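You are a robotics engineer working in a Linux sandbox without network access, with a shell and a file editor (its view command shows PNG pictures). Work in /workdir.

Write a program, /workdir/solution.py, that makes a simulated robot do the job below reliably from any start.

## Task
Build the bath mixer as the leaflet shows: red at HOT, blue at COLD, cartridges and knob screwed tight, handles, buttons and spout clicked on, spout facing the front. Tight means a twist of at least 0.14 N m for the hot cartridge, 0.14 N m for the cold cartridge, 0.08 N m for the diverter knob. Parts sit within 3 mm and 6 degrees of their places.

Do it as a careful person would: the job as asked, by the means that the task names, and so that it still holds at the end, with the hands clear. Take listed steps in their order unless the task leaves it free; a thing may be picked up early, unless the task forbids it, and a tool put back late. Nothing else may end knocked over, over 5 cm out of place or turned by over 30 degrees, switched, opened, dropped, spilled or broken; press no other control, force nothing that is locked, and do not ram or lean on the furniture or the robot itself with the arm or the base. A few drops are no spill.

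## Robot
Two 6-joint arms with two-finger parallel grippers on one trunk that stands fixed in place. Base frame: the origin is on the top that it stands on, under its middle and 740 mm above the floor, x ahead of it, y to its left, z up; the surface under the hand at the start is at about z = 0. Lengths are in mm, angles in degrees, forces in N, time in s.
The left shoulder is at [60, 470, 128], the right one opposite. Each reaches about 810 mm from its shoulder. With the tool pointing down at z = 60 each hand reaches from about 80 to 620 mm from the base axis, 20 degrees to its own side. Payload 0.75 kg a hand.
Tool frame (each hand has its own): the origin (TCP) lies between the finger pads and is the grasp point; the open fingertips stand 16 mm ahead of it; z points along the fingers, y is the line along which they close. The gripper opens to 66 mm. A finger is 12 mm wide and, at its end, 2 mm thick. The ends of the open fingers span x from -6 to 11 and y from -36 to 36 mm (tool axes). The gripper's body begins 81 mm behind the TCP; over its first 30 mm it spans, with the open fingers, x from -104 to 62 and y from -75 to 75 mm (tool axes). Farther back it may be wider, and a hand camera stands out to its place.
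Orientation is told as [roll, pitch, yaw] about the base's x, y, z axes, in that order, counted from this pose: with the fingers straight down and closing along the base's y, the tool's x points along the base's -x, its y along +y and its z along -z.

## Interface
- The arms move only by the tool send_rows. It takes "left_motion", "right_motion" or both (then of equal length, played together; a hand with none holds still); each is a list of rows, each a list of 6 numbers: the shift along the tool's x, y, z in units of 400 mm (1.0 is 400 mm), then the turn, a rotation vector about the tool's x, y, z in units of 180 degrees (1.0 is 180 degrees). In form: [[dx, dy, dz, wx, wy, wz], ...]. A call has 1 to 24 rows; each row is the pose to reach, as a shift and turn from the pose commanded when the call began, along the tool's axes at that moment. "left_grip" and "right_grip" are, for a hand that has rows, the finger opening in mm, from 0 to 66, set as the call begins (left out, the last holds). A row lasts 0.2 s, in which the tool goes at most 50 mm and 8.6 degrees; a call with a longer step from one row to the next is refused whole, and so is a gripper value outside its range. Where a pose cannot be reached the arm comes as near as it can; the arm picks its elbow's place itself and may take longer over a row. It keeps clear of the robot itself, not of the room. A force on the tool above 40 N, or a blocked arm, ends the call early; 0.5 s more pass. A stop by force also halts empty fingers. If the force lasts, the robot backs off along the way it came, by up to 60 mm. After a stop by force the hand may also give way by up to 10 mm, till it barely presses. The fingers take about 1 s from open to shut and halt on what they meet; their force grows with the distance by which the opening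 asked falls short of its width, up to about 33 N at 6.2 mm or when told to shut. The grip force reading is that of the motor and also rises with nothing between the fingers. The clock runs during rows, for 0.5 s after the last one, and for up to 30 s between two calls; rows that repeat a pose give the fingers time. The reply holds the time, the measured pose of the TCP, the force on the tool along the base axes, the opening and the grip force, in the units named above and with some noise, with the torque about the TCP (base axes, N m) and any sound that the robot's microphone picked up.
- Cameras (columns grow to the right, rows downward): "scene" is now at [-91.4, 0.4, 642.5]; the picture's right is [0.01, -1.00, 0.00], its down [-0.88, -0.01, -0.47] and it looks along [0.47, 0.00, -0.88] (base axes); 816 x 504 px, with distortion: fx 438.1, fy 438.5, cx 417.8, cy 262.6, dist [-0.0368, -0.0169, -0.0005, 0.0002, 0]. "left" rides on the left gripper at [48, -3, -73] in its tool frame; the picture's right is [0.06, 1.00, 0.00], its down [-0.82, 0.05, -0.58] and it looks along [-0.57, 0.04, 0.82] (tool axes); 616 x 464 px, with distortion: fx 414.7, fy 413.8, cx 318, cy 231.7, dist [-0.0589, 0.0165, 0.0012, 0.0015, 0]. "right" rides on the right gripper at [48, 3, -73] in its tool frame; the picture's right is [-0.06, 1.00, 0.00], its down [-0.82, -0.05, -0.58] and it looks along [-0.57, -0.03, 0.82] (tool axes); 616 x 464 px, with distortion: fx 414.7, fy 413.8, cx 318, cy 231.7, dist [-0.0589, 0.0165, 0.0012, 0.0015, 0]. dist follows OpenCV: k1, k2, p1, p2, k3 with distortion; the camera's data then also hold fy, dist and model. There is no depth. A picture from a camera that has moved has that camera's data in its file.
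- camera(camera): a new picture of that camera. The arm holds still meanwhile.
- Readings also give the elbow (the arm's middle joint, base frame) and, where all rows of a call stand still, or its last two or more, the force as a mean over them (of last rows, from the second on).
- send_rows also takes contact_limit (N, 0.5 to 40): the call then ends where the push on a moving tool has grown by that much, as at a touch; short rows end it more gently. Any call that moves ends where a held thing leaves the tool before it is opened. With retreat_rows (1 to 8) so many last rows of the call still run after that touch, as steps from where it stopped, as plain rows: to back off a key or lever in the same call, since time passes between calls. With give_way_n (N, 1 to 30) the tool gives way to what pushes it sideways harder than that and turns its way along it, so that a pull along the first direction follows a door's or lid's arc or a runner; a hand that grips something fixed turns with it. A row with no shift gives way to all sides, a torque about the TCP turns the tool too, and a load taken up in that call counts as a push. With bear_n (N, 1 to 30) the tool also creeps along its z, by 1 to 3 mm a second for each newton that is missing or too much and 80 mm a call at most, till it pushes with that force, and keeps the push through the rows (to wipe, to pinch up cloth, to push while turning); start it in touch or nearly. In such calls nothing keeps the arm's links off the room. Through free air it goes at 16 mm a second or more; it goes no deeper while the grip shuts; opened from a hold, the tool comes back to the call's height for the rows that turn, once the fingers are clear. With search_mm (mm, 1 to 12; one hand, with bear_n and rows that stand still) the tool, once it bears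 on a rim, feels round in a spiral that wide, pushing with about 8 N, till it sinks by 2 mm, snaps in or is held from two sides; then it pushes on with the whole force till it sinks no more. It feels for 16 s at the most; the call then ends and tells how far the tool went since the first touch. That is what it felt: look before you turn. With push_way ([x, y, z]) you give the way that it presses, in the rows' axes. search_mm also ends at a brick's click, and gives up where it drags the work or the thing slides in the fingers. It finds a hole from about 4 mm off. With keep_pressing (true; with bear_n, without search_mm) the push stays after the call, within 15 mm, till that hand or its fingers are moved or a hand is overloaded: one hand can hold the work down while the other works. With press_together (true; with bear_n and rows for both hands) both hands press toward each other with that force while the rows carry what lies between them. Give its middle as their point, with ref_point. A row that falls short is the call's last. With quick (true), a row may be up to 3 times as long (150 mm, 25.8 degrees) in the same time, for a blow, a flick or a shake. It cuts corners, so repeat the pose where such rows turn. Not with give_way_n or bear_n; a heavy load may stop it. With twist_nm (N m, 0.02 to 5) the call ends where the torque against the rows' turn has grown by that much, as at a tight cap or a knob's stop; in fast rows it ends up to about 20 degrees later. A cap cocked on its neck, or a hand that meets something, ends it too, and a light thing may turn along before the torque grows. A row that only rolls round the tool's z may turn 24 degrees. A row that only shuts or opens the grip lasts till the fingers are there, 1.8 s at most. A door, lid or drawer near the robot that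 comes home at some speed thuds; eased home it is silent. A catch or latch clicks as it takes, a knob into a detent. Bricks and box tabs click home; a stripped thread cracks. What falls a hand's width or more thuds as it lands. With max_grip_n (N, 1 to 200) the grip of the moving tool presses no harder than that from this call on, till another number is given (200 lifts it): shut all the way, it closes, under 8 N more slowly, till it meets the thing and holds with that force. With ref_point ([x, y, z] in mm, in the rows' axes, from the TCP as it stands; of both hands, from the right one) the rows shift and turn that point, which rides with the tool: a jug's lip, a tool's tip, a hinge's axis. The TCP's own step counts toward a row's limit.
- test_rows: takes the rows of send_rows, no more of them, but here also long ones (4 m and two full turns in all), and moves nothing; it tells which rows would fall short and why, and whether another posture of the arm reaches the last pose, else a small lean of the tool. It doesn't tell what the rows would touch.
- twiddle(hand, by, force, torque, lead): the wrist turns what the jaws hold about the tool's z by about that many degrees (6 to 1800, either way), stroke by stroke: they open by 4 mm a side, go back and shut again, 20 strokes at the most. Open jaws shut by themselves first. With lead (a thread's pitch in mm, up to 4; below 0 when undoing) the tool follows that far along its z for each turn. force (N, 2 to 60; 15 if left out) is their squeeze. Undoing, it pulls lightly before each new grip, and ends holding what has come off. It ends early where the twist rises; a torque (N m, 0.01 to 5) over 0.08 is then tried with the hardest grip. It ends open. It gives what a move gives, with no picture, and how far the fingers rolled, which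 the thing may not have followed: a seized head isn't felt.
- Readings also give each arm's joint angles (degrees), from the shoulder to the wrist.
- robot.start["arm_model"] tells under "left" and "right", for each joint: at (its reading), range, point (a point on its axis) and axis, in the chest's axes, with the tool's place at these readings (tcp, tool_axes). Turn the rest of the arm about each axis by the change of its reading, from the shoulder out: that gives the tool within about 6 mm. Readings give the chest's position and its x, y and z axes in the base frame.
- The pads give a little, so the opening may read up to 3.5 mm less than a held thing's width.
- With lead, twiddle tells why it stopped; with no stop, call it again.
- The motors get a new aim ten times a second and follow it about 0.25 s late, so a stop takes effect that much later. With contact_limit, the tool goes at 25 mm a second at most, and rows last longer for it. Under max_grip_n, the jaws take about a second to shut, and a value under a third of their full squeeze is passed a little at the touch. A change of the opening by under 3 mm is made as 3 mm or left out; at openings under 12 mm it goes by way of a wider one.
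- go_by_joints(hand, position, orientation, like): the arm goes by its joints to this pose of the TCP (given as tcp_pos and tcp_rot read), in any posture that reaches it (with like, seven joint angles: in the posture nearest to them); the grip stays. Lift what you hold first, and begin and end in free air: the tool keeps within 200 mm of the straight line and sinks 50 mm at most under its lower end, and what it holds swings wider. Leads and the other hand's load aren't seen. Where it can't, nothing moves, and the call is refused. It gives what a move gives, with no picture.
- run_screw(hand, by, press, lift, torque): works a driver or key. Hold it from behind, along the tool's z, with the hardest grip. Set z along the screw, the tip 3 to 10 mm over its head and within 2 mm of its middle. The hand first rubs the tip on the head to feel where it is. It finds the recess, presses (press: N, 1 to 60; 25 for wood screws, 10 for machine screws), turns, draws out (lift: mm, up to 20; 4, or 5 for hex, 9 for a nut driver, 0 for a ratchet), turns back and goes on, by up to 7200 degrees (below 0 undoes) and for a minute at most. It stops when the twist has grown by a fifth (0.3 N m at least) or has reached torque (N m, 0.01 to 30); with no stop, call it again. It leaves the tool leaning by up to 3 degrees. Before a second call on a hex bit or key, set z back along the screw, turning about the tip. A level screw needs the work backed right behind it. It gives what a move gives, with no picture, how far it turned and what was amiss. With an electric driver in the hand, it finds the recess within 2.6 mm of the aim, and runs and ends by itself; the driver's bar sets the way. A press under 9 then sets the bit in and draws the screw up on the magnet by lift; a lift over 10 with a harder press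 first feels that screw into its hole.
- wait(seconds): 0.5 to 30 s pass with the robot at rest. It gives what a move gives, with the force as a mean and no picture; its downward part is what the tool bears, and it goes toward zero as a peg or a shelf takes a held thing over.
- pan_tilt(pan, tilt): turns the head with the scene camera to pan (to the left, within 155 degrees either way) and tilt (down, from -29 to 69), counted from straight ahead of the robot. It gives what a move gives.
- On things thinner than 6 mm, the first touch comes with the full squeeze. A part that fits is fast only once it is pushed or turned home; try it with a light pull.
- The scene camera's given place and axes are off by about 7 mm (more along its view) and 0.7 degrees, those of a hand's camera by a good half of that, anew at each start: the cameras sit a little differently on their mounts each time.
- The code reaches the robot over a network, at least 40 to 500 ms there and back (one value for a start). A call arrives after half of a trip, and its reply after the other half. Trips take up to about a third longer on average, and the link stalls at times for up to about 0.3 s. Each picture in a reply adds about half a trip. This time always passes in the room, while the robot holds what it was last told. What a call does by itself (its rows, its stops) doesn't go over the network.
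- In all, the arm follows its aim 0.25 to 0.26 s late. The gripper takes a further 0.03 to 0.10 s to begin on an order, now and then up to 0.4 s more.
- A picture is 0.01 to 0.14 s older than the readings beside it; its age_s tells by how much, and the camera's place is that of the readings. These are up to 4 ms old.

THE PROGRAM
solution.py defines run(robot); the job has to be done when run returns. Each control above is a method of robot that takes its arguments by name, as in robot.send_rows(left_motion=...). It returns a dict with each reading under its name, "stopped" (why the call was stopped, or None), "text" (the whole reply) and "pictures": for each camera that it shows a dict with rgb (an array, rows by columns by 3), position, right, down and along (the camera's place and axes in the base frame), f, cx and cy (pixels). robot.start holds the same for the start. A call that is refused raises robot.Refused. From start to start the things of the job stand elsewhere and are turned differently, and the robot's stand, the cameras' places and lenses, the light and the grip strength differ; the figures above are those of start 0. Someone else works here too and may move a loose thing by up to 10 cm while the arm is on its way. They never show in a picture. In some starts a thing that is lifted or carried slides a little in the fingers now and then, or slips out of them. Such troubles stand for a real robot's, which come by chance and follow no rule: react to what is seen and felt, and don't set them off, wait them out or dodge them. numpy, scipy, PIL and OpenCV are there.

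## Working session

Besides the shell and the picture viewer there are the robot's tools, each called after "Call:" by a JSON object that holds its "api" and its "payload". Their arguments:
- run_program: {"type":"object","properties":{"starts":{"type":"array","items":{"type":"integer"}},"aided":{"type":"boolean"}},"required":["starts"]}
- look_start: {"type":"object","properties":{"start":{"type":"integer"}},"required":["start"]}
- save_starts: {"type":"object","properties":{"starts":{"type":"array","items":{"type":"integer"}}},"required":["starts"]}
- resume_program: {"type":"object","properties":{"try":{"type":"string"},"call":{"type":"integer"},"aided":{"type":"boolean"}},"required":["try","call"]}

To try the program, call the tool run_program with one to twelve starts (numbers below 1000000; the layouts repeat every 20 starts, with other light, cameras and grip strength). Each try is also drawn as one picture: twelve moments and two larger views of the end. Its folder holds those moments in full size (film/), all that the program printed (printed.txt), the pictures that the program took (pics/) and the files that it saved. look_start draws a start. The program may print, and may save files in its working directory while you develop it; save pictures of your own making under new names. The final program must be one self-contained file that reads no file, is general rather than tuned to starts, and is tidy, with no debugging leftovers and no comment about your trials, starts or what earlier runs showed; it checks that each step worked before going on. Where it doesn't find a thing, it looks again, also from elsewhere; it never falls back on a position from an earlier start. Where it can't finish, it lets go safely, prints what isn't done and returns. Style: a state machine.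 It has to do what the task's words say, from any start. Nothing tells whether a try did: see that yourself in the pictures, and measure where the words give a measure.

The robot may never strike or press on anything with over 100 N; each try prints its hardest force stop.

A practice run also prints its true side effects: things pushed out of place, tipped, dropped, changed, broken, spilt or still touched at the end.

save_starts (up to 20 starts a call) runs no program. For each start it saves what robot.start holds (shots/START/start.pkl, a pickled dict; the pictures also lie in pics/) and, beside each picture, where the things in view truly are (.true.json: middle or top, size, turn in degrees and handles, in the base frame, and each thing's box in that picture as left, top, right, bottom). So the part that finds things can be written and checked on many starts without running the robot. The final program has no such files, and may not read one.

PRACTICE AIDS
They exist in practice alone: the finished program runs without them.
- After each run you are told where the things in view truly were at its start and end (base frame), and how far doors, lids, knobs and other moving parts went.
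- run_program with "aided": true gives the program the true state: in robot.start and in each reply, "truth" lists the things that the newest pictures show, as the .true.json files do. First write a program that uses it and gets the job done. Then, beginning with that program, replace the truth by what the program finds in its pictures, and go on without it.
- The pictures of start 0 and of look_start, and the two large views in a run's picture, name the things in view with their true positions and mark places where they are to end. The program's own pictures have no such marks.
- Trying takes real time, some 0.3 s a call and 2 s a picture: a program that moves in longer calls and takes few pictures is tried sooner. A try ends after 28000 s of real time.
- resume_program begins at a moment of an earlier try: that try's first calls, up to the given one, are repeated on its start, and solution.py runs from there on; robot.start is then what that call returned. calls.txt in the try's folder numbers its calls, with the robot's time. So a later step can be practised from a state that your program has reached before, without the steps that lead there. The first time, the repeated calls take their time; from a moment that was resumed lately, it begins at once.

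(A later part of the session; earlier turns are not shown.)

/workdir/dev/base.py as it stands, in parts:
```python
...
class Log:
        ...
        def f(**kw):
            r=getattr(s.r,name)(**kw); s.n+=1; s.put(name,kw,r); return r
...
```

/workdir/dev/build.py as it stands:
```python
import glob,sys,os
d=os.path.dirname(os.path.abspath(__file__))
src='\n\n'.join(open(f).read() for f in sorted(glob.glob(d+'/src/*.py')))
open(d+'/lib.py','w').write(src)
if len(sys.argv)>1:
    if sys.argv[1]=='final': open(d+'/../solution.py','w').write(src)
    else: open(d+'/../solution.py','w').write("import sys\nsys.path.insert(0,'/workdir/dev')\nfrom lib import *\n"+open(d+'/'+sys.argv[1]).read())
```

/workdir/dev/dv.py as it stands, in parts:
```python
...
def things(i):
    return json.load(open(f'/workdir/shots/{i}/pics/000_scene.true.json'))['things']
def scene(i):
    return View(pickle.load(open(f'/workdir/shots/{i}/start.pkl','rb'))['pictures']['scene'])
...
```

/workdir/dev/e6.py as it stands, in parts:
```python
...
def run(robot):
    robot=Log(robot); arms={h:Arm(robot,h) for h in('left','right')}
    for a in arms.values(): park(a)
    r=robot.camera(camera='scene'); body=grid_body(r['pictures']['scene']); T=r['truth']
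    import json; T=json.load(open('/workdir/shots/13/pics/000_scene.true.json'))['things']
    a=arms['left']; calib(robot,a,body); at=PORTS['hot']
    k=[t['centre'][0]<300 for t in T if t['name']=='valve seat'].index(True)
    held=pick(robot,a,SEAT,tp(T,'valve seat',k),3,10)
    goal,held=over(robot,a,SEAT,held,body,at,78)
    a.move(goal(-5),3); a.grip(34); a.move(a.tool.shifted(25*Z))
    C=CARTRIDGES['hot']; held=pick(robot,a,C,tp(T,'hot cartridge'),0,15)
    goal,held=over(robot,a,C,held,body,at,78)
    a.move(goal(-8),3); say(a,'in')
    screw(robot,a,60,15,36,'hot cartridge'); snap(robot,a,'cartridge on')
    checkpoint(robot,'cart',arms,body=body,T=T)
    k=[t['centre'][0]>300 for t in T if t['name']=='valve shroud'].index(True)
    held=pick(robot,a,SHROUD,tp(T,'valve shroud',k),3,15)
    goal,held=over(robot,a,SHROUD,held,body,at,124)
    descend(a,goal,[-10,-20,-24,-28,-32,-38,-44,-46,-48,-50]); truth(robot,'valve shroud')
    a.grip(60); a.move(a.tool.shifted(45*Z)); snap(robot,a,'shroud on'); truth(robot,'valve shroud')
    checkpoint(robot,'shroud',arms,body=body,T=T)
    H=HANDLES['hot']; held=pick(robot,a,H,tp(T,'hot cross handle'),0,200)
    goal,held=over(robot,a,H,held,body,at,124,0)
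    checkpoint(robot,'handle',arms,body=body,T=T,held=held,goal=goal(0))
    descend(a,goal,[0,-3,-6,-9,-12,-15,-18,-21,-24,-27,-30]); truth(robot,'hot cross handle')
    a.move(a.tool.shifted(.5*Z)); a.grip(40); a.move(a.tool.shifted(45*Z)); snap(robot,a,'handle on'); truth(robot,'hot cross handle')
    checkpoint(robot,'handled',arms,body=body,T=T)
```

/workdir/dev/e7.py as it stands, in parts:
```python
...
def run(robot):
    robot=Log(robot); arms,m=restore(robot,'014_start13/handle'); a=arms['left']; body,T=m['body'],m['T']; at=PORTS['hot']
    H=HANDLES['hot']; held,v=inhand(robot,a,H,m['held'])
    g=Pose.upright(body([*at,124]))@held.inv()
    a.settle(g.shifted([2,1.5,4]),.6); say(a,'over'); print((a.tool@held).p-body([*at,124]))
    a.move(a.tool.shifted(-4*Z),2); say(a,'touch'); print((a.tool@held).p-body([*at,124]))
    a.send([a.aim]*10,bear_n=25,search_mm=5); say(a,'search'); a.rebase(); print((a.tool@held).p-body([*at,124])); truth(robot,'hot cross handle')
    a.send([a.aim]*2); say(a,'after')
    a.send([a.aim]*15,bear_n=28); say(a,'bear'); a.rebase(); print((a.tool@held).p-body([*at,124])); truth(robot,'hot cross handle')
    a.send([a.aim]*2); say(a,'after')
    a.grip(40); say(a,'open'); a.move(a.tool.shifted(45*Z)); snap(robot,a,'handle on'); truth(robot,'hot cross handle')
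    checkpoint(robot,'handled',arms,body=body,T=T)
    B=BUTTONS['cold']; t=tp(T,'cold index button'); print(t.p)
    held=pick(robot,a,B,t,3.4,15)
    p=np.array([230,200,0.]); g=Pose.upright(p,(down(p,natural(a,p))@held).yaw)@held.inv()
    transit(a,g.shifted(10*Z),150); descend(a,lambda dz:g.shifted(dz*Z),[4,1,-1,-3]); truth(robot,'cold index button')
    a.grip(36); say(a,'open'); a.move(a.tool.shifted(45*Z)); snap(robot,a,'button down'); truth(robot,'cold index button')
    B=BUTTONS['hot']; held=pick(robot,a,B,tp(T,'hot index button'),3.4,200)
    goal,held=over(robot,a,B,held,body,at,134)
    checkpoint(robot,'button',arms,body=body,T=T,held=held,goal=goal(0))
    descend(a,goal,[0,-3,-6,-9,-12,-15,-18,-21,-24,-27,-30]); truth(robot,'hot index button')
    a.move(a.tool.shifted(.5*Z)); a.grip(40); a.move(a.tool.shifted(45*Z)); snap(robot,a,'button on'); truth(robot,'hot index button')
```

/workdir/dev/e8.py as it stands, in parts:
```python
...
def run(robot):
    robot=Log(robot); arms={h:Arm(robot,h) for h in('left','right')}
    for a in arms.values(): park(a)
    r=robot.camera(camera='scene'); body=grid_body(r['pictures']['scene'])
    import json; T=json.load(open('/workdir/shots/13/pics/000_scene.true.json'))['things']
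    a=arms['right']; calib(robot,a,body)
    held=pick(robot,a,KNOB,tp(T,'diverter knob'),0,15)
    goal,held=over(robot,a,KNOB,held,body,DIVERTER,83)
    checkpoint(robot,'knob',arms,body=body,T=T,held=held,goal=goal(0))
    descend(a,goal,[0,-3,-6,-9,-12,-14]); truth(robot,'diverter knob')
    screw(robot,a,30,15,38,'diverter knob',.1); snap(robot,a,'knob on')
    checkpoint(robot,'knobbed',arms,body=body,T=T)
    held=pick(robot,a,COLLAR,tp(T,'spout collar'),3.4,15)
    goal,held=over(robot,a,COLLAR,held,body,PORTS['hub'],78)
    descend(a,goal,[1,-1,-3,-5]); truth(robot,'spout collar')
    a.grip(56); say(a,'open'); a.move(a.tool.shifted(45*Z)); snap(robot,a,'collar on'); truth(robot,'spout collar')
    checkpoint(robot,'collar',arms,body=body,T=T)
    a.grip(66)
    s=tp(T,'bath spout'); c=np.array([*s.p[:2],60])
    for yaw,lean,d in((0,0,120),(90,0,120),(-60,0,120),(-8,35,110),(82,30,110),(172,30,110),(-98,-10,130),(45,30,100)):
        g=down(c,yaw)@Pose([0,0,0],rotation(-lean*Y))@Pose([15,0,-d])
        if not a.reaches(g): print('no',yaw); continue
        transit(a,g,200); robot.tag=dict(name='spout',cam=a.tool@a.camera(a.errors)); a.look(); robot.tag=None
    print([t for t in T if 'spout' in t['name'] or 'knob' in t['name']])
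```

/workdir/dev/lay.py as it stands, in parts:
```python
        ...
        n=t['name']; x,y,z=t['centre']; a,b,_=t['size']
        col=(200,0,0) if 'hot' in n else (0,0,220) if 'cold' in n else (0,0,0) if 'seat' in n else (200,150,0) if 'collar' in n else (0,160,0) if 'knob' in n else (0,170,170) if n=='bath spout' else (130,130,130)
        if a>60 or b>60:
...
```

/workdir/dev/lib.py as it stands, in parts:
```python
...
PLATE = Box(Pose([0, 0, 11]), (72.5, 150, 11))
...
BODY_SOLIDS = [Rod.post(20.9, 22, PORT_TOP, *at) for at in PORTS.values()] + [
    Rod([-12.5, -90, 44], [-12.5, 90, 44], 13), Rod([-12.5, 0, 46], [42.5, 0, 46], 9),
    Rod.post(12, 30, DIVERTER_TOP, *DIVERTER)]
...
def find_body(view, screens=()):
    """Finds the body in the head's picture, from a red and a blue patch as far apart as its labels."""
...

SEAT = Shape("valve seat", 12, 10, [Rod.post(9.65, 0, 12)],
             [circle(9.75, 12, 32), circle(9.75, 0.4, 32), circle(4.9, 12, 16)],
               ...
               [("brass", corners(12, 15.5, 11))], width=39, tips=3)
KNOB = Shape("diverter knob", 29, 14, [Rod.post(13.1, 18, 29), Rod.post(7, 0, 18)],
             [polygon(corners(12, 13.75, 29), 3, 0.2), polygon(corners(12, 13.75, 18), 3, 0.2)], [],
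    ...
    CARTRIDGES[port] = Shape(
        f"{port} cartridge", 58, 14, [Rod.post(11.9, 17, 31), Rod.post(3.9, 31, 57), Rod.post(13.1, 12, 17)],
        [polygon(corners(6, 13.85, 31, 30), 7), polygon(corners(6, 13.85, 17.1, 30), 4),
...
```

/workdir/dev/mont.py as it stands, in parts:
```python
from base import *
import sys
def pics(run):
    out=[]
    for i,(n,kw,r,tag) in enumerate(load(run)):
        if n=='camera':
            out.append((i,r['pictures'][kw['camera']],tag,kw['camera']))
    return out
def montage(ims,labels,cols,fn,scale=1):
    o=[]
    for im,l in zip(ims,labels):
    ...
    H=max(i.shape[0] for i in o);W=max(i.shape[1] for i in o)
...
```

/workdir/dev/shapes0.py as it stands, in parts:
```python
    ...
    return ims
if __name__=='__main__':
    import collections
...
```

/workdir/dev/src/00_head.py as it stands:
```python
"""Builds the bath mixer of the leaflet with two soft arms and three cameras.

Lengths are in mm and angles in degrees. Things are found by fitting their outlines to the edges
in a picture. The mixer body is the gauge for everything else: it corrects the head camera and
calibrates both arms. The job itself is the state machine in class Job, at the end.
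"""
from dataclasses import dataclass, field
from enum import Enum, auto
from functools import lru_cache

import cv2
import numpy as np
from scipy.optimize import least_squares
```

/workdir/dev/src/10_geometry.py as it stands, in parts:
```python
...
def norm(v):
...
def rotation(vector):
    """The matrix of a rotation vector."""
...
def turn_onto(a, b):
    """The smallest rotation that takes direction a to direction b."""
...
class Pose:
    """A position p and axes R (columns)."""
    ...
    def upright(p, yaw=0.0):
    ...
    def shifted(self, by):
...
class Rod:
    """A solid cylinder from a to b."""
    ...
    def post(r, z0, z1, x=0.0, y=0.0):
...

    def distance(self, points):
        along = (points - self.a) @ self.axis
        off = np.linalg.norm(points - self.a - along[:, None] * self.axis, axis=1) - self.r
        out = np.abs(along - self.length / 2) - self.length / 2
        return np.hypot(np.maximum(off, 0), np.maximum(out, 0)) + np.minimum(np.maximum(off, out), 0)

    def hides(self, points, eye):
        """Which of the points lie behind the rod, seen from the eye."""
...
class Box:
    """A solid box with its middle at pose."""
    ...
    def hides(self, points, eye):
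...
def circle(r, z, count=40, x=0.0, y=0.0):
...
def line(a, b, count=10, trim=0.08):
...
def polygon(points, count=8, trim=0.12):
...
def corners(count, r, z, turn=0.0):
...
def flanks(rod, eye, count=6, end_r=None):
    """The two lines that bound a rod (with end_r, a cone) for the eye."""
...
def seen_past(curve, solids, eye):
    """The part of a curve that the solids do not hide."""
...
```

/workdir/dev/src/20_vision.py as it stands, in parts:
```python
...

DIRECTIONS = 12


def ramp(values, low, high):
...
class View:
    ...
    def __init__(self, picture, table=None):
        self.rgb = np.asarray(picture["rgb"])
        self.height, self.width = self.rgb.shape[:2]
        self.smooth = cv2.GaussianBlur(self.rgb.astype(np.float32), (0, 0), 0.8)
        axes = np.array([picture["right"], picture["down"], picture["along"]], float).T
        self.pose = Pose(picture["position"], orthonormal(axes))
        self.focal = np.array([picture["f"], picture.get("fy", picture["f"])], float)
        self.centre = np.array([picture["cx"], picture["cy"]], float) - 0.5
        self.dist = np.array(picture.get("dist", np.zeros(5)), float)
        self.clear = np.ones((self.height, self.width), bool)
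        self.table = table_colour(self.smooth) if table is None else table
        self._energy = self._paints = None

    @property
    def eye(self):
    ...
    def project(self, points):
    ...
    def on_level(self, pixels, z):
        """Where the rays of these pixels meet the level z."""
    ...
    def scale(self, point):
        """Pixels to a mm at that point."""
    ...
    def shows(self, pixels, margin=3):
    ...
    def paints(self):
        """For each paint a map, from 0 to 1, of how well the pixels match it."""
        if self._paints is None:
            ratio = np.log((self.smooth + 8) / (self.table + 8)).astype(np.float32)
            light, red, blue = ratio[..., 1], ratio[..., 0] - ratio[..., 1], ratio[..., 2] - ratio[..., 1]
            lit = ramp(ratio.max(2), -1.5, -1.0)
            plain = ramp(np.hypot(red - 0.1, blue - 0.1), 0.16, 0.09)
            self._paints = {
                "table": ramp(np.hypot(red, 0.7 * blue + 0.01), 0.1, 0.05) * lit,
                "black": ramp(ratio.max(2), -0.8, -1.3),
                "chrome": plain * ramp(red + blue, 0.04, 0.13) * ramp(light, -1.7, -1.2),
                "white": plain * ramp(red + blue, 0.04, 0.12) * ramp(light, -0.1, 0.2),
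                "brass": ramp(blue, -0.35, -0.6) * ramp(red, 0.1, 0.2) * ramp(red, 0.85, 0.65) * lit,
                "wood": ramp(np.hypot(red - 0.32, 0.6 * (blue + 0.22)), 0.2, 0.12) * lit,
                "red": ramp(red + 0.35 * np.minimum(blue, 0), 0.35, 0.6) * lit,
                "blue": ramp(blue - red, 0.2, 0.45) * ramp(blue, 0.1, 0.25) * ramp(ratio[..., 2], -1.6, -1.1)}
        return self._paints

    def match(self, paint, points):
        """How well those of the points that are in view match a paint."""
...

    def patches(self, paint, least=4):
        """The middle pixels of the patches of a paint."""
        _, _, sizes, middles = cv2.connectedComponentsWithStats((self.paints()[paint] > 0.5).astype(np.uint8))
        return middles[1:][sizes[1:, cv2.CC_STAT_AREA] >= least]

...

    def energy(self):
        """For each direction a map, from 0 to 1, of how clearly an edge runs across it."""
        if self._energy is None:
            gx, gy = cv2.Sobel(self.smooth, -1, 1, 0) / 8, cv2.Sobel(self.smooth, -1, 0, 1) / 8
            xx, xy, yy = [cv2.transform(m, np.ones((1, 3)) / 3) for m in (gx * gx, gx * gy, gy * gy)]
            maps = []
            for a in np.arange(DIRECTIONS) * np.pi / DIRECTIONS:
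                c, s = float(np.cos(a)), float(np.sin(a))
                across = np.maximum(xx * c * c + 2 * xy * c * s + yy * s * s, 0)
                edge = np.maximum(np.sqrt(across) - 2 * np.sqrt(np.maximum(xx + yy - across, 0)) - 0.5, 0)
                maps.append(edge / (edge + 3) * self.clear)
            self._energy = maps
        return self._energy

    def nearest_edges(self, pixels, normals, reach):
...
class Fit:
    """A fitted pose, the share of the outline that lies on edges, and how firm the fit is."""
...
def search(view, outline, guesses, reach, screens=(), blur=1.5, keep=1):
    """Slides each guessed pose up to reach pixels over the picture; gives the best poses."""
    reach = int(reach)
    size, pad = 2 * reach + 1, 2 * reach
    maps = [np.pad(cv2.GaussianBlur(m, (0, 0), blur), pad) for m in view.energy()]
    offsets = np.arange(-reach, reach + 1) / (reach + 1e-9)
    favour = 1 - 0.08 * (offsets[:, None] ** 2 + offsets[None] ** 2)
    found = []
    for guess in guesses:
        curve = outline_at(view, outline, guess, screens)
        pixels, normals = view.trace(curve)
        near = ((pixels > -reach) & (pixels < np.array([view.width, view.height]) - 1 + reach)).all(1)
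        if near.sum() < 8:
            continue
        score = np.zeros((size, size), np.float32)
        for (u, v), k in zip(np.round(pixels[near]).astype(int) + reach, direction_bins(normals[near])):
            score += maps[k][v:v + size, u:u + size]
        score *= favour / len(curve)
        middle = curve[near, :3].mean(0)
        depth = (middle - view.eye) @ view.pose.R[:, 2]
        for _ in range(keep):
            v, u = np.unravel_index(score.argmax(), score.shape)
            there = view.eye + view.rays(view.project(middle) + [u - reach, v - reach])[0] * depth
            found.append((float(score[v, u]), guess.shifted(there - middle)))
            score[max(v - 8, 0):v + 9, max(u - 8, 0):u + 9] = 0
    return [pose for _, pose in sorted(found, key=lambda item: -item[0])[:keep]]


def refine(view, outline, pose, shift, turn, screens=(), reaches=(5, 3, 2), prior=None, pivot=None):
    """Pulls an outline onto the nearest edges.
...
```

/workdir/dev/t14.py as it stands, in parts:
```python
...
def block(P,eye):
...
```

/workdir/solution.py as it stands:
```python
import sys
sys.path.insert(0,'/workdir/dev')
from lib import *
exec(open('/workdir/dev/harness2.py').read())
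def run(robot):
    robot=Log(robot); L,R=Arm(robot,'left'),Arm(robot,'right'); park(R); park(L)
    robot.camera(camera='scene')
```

View /workdir/pics/a.png

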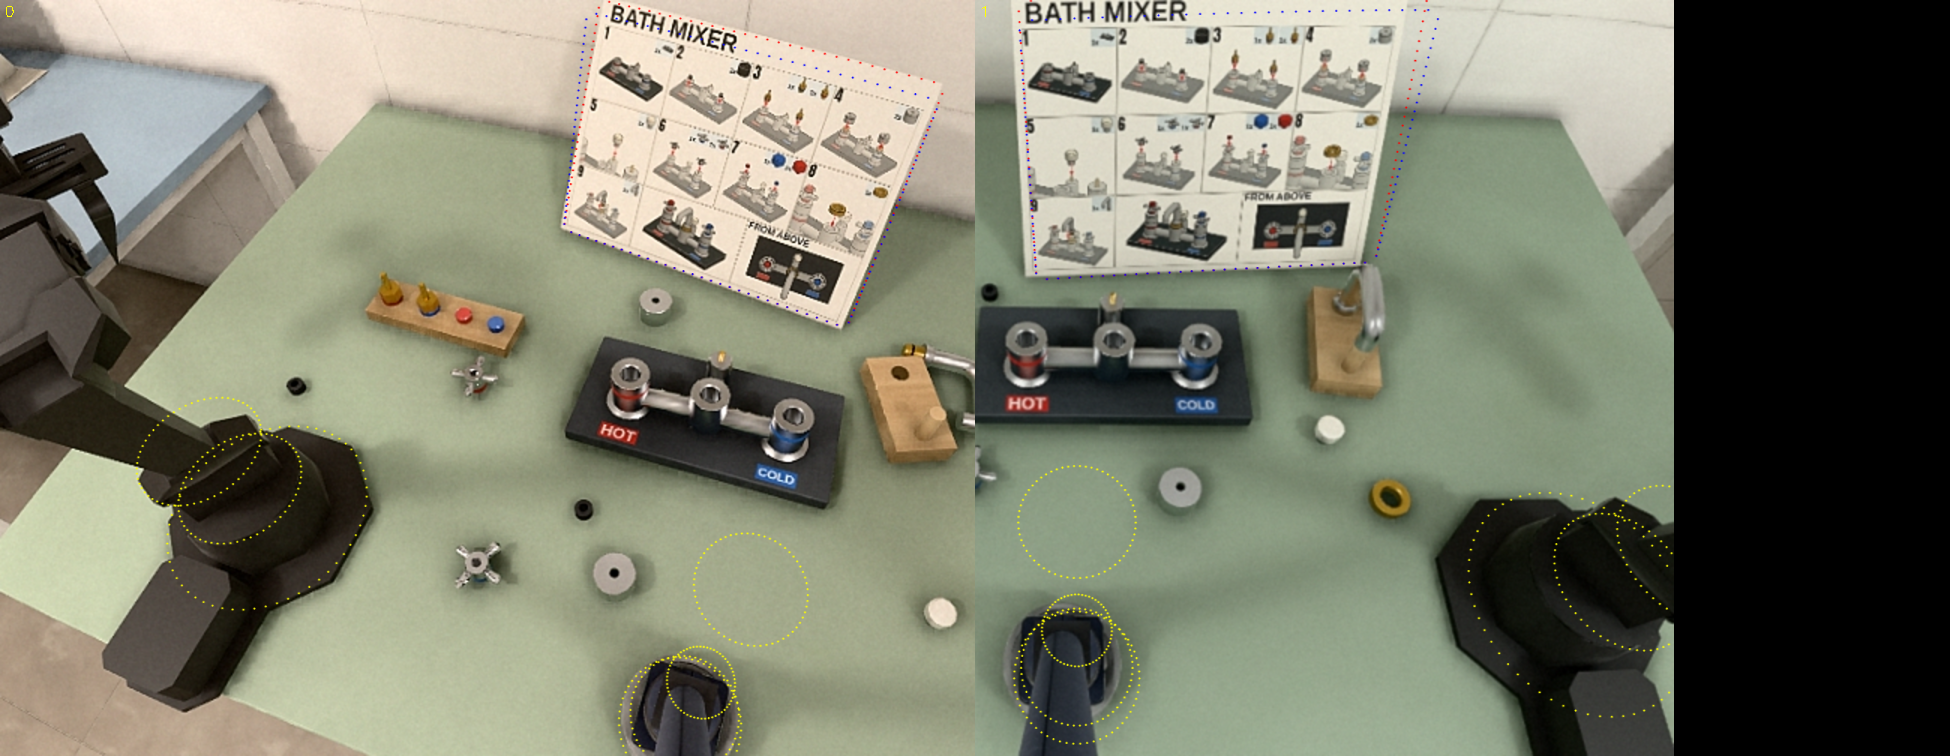

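```bash
cd /workdir/dev; cp -r src src_old1; cat > src/35_parts.py <<'E'
# ---------------------------------------------------------------- the loose things
# A thing's frame lies at the foot of its axis, with z up as it is mounted.

@dataclass(eq=False)
class Shape:
    """What a thing looks like and how it is held."""
    name: str
    height: float
    radius: float
    solids: list
    edges: list                 # curves that are fixed on it
    rounds: list                # rods, with their end radius, whose flanks show
    paint: str
    painted: np.ndarray         # points that have the paint
    marked: np.ndarray = None   # points that are red or blue
    period: float = 0.0         # turned by this angle it looks the same; 0 if it is round
    width: float = 0.0          # between the jaws
    tips: float = 0.0           # how high on it the fingertips are
    seat: float = 3.4           # where along the tool's x its axis lies
    jaws: float = 0.0           # the tool's yaw on it, give or take the period
    fallen: tuple = ()          # rotation vectors that tip it into the other ways it can lie

    def outline(self, eye):
        curves = self.edges + [flanks(rod, eye, max(2, int(rod.length / 4)), end_r) for rod, end_r in self.rounds]
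        return seen_past(np.vstack(curves), self.solids, eye)

    def at(self, pose):
        return [solid.at(pose) for solid in self.solids]

    def yaws(self, step):
        return np.arange(0, self.period or 1, step)

    @cached_property
    def hull(self):
        return np.vstack([solid.skin() for solid in self.solids])

    def resting(self, R, level=0.0):
        """Its pose over the origin when it lies on that level with these axes."""
        return Pose(Z * (level - (self.hull @ R.T)[:, 2].min()), R)


def spokes(points):
    return [(Rod(a * [0.42, 0.42, 1], a, 3.6), 5.25) for a in points]


def bend(x, z, r, start):
    a = np.radians(start + np.linspace(0, 90, 5))
    return np.c_[x + r * np.cos(a), 0 * a, z + r * np.sin(a)]


def slab(name, length, width, height, posts=()):
    """A wooden block."""
    top = np.array([[1, 1, 0], [-1, 1, 0], [-1, -1, 0], [1, -1, 0]]) * [length / 2, width / 2, 0] + height * Z
    solid = Box(Pose(height / 2 * Z), (length / 2 - 0.8, width / 2 - 0.8, height / 2 - 0.8))
    margins = [[x, y, height] for x in np.linspace(-0.42, 0.42, 7) * length for y in (-0.36 * width, 0.36 * width)]
    edges = [polygon(top, 14), polygon(top * [1, 1, 0], 10)] + [circle(p.r, p.b[2], 12, *p.b[:2]) for p in posts]
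    return Shape(name, height, length / 2, [solid, *posts], edges, [(post, None) for post in posts],
                 "wood", np.array(margins), period=360 if posts else 180)


SEAT = Shape("valve seat", 12, 10, [Rod.post(9.65, 0, 12)],
             [circle(9.75, 12, 32), circle(9.75, 0.4, 32), circle(4.9, 12, 16)], [(Rod.post(9.75, 0, 12), None)],
             "black", corners(8, 6, 8), width=19.5, tips=6, fallen=(90 * Y,))
SHROUD = Shape("shroud", 28, 21, [Rod.post(20.4, 0, 28)],
               [circle(20.7, 28, 48), circle(5.1, 28, 20), circle(21, 0.5, 24), circle(21, 22.1, 24)],
               [(Rod.post(21, 0, 28), None)],
               "chrome", np.vstack([corners(8, 11, 28), corners(12, 17, 28)]), width=42, tips=12,
               fallen=(90 * Y, 180 * Y))
COLLAR = Shape("collar", 11, 19.5, [Rod(a, a + 11 * Z, 4.2) for a in corners(20, 15, 0)],
               [circle(19.3, 10.5, 48), circle(19.5, 0.3, 32), circle(12.1, 11, 24), circle(10.6, 9.5, 24)], [],
               "brass", corners(12, 15.5, 9), width=39, tips=3)
KNOB = Shape("diverter knob", 29, 14, [Rod.post(13.1, 18, 29), Rod.post(7, 0, 18)],
             [polygon(corners(12, 13.75, 29), 3, 0.2), polygon(corners(12, 13.75, 18), 3, 0.2)], [],
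             "white", np.vstack([corners(4, 3, 26), corners(8, 9, 26)]),
             period=30, width=27, tips=19, seat=0, jaws=15, fallen=(68 * Y, 90 * Y, 180 * Y))
CARTRIDGE = Shape("cartridge", 58, 14,
                  [Rod.post(11.9, 17, 31), Rod.post(3.9, 31, 57), Rod.post(13.1, 12, 17), Rod.post(9.7, 0, 12)],
                  [polygon(corners(6, 13.85, 31, 30), 7), polygon(corners(6, 13.85, 17.1, 30), 4),
                   circle(13.25, 12, 32), circle(2.8, 58, 8)]
                  + [line(a, a + 14 * Z, 2, 0.3) for a in corners(6, 13.85, 17, 30)], [(Rod.post(4, 31, 56), None)],
                  "brass", np.vstack([corners(8, 8, 27), [[0, 0, 38], [0, 0, 48]]]), corners(24, 13.3, 14),
                  period=60, width=24, tips=20, seat=0, jaws=30, fallen=(90 * Y,))
HANDLE = Shape("handle", 27, 29,
               [Rod.post(10.8, 0, 27)] + [Rod(s.a, s.b * [1.1, 1.1, 1], 3.6) for s, _ in spokes(corners(4, 26, 19.6))],
               [circle(10.9, 27, 40), circle(5.5, 27, 20), circle(11.5, 1.3, 24), circle(11.5, 8, 24)],
               spokes(corners(4, 26, 19.6)),
               "chrome", np.vstack([corners(4, r, 22) for r in (15, 19, 23)] + [corners(4, 8.3, 27, 45)]),
               corners(24, 11.5, 4.5), period=90, width=22, tips=12, seat=3.9, jaws=45)
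BUTTON = Shape("button", 17, 10.5, [Rod.post(10, 7, 16), Rod.post(4.5, 0, 7)],
               [circle(10.5, 15.5, 32), circle(9, 17, 16), circle(10.5, 7, 32)], [(Rod.post(10.5, 7, 15.5), None)],
               "coloured", np.vstack([corners(3, 2, 14), corners(6, 6, 14)]), corners(6, 5, 14),
               width=21, tips=9)

PIPE = np.vstack([[0, 0, 32], bend(-27, 70, 27.3, 0), bend(-71.5, 80.5, 16.7, 90), [-88, 0, 67]])
SPOUT = Shape("spout", 108, 30,
              [Rod(a, b, 10.3) for a, b in zip(PIPE, PIPE[1:])] + [Rod.post(14.3, 22, 27.5), Rod.post(9.7, 0, 32)],
              [circle(15, 22, 32), circle(15, 27.5, 32), circle(11.2, 31.5, 24), circle(11, 67, 24, -88)],
              [(Rod(a, b, 11), None) for a, b in zip(PIPE, PIPE[1:])] + [(Rod.post(10, 1, 22), None)],
              "chrome", np.vstack([PIPE, line(PIPE[5], PIPE[6], 4)[:, :3], line(PIPE[0], PIPE[1], 3)[:, :3]]),
              period=360, width=22, tips=38, fallen=(92 * X, -92 * X))

CARTRIDGE_BLOCK = slab("cartridge block", 200, 60, 18)
SPOUT_BLOCK = slab("spout block", 130, 70, 27, [Rod.post(9, 27, 72, -46)])
NESTS = {CARTRIDGE_BLOCK: {CARTRIDGE: 6, BUTTON: 11}, SPOUT_BLOCK: {SPOUT: 5}}     # how high parts stand in them
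SPOUT_NEST = Pose([42, 0, 5])
STOCK = {CARTRIDGE_BLOCK: 1, SPOUT_BLOCK: 1, SPOUT: 1, CARTRIDGE: 2, BUTTON: 2, COLLAR: 1, KNOB: 1,
         SEAT: 2, SHROUD: 2, HANDLE: 2}


@dataclass(eq=False)
class Thing:
    shape: Shape
    pose: Pose
    colour: str = None
    score: float = 0.0

    @property
    def solids(self):
        return self.shape.at(self.pose)

    @property
    def middle(self):
        return self.pose(self.shape.painted.mean(0))
E
cat > src/36_finding.py <<'E'
# ---------------------------------------------------------------- finding things in a picture

def fit_part(view, shape, guesses, reach, shift=6.0, turn=(0.7, 0.7, 8), screens=(), keep=2):
    """The best fit of a thing near the guessed poses; reach is in mm."""
    pixels = np.clip(reach * view.scale(guesses[0].p), 3, 90)
    fits = [refine(view, shape.outline, guess, shift, turn, screens, (4, 3, 2))
            for guess in search(view, shape.outline, guesses, pixels, screens, keep=keep)]
    return max(fits, key=lambda fit: fit.support, default=Fit(guesses[0]))


def share_of(view, paint, points, screens=()):
    """How well those of the points that can be seen match a paint."""
    matches = view.match(paint, seen_past(points, screens, view.eye))
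    return float(matches.sum() / max(len(matches), 0.6 * len(points)))


def judged(view, shape, fit, screens=()):
    """The thing that a fit stands for, with its colour and a score from 0 to 1."""
    score = fit.support * share_of(view, shape.paint, fit.pose(shape.painted), screens)
    colour = None
    if shape.marked is not None:
        red, blue = (share_of(view, paint, fit.pose(shape.marked)) for paint in ("red", "blue"))
        if abs(red - blue) > 0.04:
            colour = "red" if red > blue else "blue"
    return Thing(shape, fit.pose, colour, score)


def spot(view, shape, lies, level_at, screens, most=8):
    """Fits of a shape wherever its paint shows. lies are its possible axes at yaw 0;
    level_at gives the level that it would rest on at a point, or None where it cannot be."""
    size = np.ptp(shape.painted, axis=0).max() / 2
    blur = 0.55 * min(size, 25) * view.scale(view.on_level(view.centre, 0)[0])
    found = []
    for pixel in view.peaks(shape.paint, blur):
        guesses = []
        for R in lies:
            middle = shape.resting(R)(shape.painted.mean(0))
            level = level_at(view.on_level(pixel, middle[2])[0])
            if level is None:
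                continue
            at = view.on_level(pixel, middle[2] + level)[0]
            period = shape.period if abs(R[2, 2]) > 0.99 else 360
            for yaw in np.arange(0, period or 1, min(15, 300 / size)):
                pose = shape.resting(rotation(yaw * Z) @ R, level)
                guesses.append(pose.shifted((at - pose(shape.painted.mean(0))) * [1, 1, 0]))
        if guesses and not any(screen.hides(at[None], view.eye)[0] for screen in screens):
            fit = fit_part(view, shape, guesses, 4 + 0.5 * size, (6, 6, 3), screens=screens)
            found.append(judged(view, shape, fit, screens))
            if len(found) == most:
                break
    return found


def leaflet_solids(pose):
    board = Pose([67, 0, 132.5], rotation(26.8 * Y))
    return [Box(board, (3, 210, 149)).at(pose), Box(Pose([140, 0, 80]), (53, 210, 80)).at(pose)]


def find_leaflet(view):
    """The middle of the leaflet's lower edge: white above it, the table in front and beside it."""
    board = np.array([[0.5 * z, y, z] for z in (5, 14) for y in np.linspace(-200, 200, 9)]
                     + [[0.5 * z, y, z] for z in (30, 50) for y in (-200, 200)])
    around = np.array([[x, y, 0] for x in (-8, -20) for y in np.linspace(-200, 200, 9)]
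                      + [[x, y, 0] for x in (0, -10) for y in (-225, 225)])
    places = np.mgrid[300:800:6, -500:500:8, 0:1].reshape(3, -1).T
    best = 0.6, None
    for yaw in range(-30, 31, 3):
        score = sum(view.sample(paint, places[:, None] + Pose.upright([0, 0, 0], yaw)(points)).mean(1)
                    for paint, points in (("white", board), ("table", around))) / 2
        if score.max() > best[0]:
            best = score.max(), Pose.upright(places[score.argmax()], yaw)
    return best[1]
E
python3 - <<'E'
import re
p='/workdir/dev/src/00_head.py'; s=open(p).read()
s=s.replace('from functools import lru_cache','from functools import cached_property'); open(p,'w').write(s)
p='/workdir/dev/src/10_geometry.py'; s=open(p).read()
s=s.replace('''    def distance(self, points):
        along = (points - self.a) @ self.axis''','''    def skin(self):
        """Points on its surface."""
        ring = corners(max(6, int(self.r)), self.r, 0) @ turn_onto(Z, self.axis + 1e-6 * X).T
        return np.vstack([at + ring for at in np.linspace(self.a, self.b, int(self.length / 12) + 2)])

    def distance(self, points):
        along = (points - self.a) @ self.axis''')
s=s.replace('''    def distance(self, points):
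        out = np.abs((points - self.pose.p) @ self.pose.R) - self.half''','''    def skin(self, spacing=16.0):
        """Points on its surface."""
        steps = [np.linspace(-1, 1, int(2 * half / spacing) + 2) for half in self.half]
        grid = np.stack(np.meshgrid(*steps), -1).reshape(-1, 3)
        return self.pose(grid[np.abs(grid).max(1) == 1] * self.half)

    def distance(self, points):
        out = np.abs((points - self.pose.p) @ self.pose.R) - self.half''')
open(p,'w').write(s)
p='/workdir/dev/src/20_vision.py'; s=open(p).read()
s=s.replace('''ramp(ratio[..., 2], -1.6, -1.1)}
''','''ramp(ratio[..., 2], -1.6, -1.1)}
            self._paints["coloured"] = np.maximum(self._paints["red"], self._paints["blue"])
''')
s=s.replace('''    def patches(self, paint, least=4):''','''    def sample(self, paint, points):
        """A paint's map at a two-way array of points; 0 out of view."""
        pixels = self.project(points).astype(np.float32)
        return cv2.remap(self.paints()[paint], pixels, None, cv2.INTER_LINEAR)

    def peaks(self, paint, blur):
        """The pixels where a paint is densest, best first."""
        density = cv2.GaussianBlur(self.paints()[paint] * self.clear, (0, 0), blur)
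        rows, columns = np.nonzero((density >= cv2.dilate(density, np.ones((2 * int(blur) + 3,) * 2)))
                                   & (density > 0.1))
        kept = []
        for pixel in np.c_[columns, rows][np.argsort(-density[rows, columns])][:400]:
            if all(norm(pixel - other) > 2 * blur for other in kept):
                kept.append(pixel)
        return kept

    def patches(self, paint, least=4):''')
s=s.replace('''        self._energy = self._paints = None
''','''        self._paints, self._energy = None, {}
''')
s=s.replace('''    def energy(self):
        """For each direction a map, from 0 to 1, of how clearly an edge runs across it."""
        if self._energy is None:
''','''    def energy(self, blur=0.0):
        """For each direction a map, from 0 to 1, of how clearly an edge runs across it."""
        if blur not in self._energy and blur:
            self._energy[blur] = [np.pad(cv2.GaussianBlur(m, (0, 0), blur), PAD) for m in self.energy()]
        elif blur not in self._energy:
''')
s=s.replace('''            self._energy = maps
        return self._energy
''','''            self._energy[blur] = maps
        return self._energy[blur]
''')
s=s.replace('''DIRECTIONS = 12
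''','''DIRECTIONS = 12
PAD = 200       # blurred edge maps have this border, so that outlines may slide out of the picture
''')
s=s.replace('''    reach = int(reach)
    size, pad = 2 * reach + 1, 2 * reach
    maps = [np.pad(cv2.GaussianBlur(m, (0, 0), blur), pad) for m in view.energy()]
''','''    reach = min(int(reach), PAD // 2)
    size, maps = 2 * reach + 1, view.energy(blur)
''')
s=s.replace("np.round(pixels[near]).astype(int) + reach,","np.round(pixels[near]).astype(int) + PAD - reach,")
open(p,'w').write(s)
E
python3 build.py; cat > t17.py <<'E'
from dv import *
import sys
NAMES={'valve seat':SEAT,'valve shroud':SHROUD,'spout collar':COLLAR,'cartridge':CARTRIDGE,'cross handle':HANDLE,'index button':BUTTON,'bath spout':SPOUT,'diverter knob':KNOB,'cartridge block':CARTRIDGE_BLOCK,'spout block':SPOUT_BLOCK}
def kind(t): return NAMES.get(t['name'].replace('hot ','').replace('cold ',''))
if __name__=='__main__':
  for i in map(int,sys.argv[1:]):
    v=scene(i); t0=time.time(); f=find_body(v); b=f.pose; v.pose=v.pose.shifted(-b.p*Z); body=Pose.upright(b.p*[1,1,0],b.yaw)
    T=things(i); lf=find_leaflet(v); scr=[s.at(body) for s in BODY_SOLIDS+[PLATE]]+(leaflet_solids(lf) if lf else [])
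    print('==',i,body.p,lf and (lf.p,round(lf.yaw)))
    for sh,n in STOCK.items():
        lev={CARTRIDGE:6,BUTTON:11,SPOUT:5}.get(sh,0)
        la=lambda p: lev if 0<p[0]<650 and abs(p[1])<560 and norm(p[:2]-[60,470])>105 and norm(p[:2]-[60,-470])>105 and norm(p[:2])>60 else None
        t1=time.time(); F=sorted(spot(v,sh,[np.eye(3)],la,scr),key=lambda t:-t.score)
        C=[np.array(t['centre']) for t in T if kind(t) is sh]; o=[]
        for t in F[:5]:
            m=t.pose(sh.hull.min(0)/2+sh.hull.max(0)/2); d=min([norm((m-c)[:2]) for c in C] or [99]); o.append(f"{t.score:.2f}{(t.colour or ' ')[0]}{'*%.0f'%d if d<25 else ''}")
        print(f'  {sh.name:16s}{len(C)}',' '.join(o),'%.1fs'%(time.time()-t1))
E
python3 t17.py 0 5 13
```

```text
== 0 [317.33 -97.04   0.  ] (array([ 528., -196.,    0.]), 9)
  cartridge block 1 0.80 *10 0.79 *11 0.79 *9 0.18  0.3s
  spout block     1 0.48 *12 0.47  0.45  0.31  0.4s
  spout           1  0.0s
  cartridge       2 0.69 *8 0.68r*10 0.17  0.16  0.1s
  button          2 0.93b*7 0.86r*8 0.36r 0.36r 0.34b 0.1s
  collar          1 0.94 *3 0.26  0.18  0.1s
  diverter knob   1  0.0s
  valve seat      2  0.0s
  shroud          2  0.0s
  handle          2  0.0s
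== 5 [320.1   53.16  -0.  ] (array([546., 132.,   0.]), -9)
  cartridge block 1 0.69 *3 0.68 *4 0.68 *9 0.11  0.3s
  spout block     1 0.83 *9 0.46  0.38  0.27  0.4s
  spout           1  0.0s
  cartridge       2 0.65r*3 0.65 *3 0.25  0.25  0.12  0.1s
  button          2 0.89b*3 0.76r*3 0.42r 0.36r 0.30b 0.1s
  collar          1 0.85 *3 0.83 *6 0.22  0.19  0.03  0.2s
  diverter knob   1  0.0s
  valve seat      2  0.0s
  shroud          2  0.0s
  handle          2  0.0s
== 13 [326.3  -37.31  -0.  ] (array([ 474., -140.,    0.]), 3)
  cartridge block 0 0.67  0.65  0.65  0.21  0.3s
  spout block     1 0.47  0.46  0.34 *21 0.19  0.4s
  spout           1  0.0s
  cartridge       2 0.61 *17 0.61r*17 0.20  0.15  0.01  0.1s
  button          2 0.87b*16 0.82r*16 0.43r 0.42r 0.41r 0.1s
  collar          1 0.91 *17 0.21  0.15  0.1s
  diverter knob   1  0.0s
  valve seat      2  0.0s
  shroud          2  0.0s
  handle          2  0.0s
```

```bash
cd /workdir/dev; cat > t18.py <<'E'
from dv import *
ims=[]
for i in (13,7,2):
    v=scene(i); P=v.paints(); crop=lambda m:m[130:400,100:760]
    ims+= [crop(v.rgb)]+[crop((np.dstack([P[a],P[b],P[c]])*255).astype(np.uint8)) for a,b,c in(('red','brass','blue'),('white','chrome','black'))]
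montage(ims,range(9),3,'/workdir/pics/a.png',1)
E
python3 t18.py
```

```text
(no output)
```

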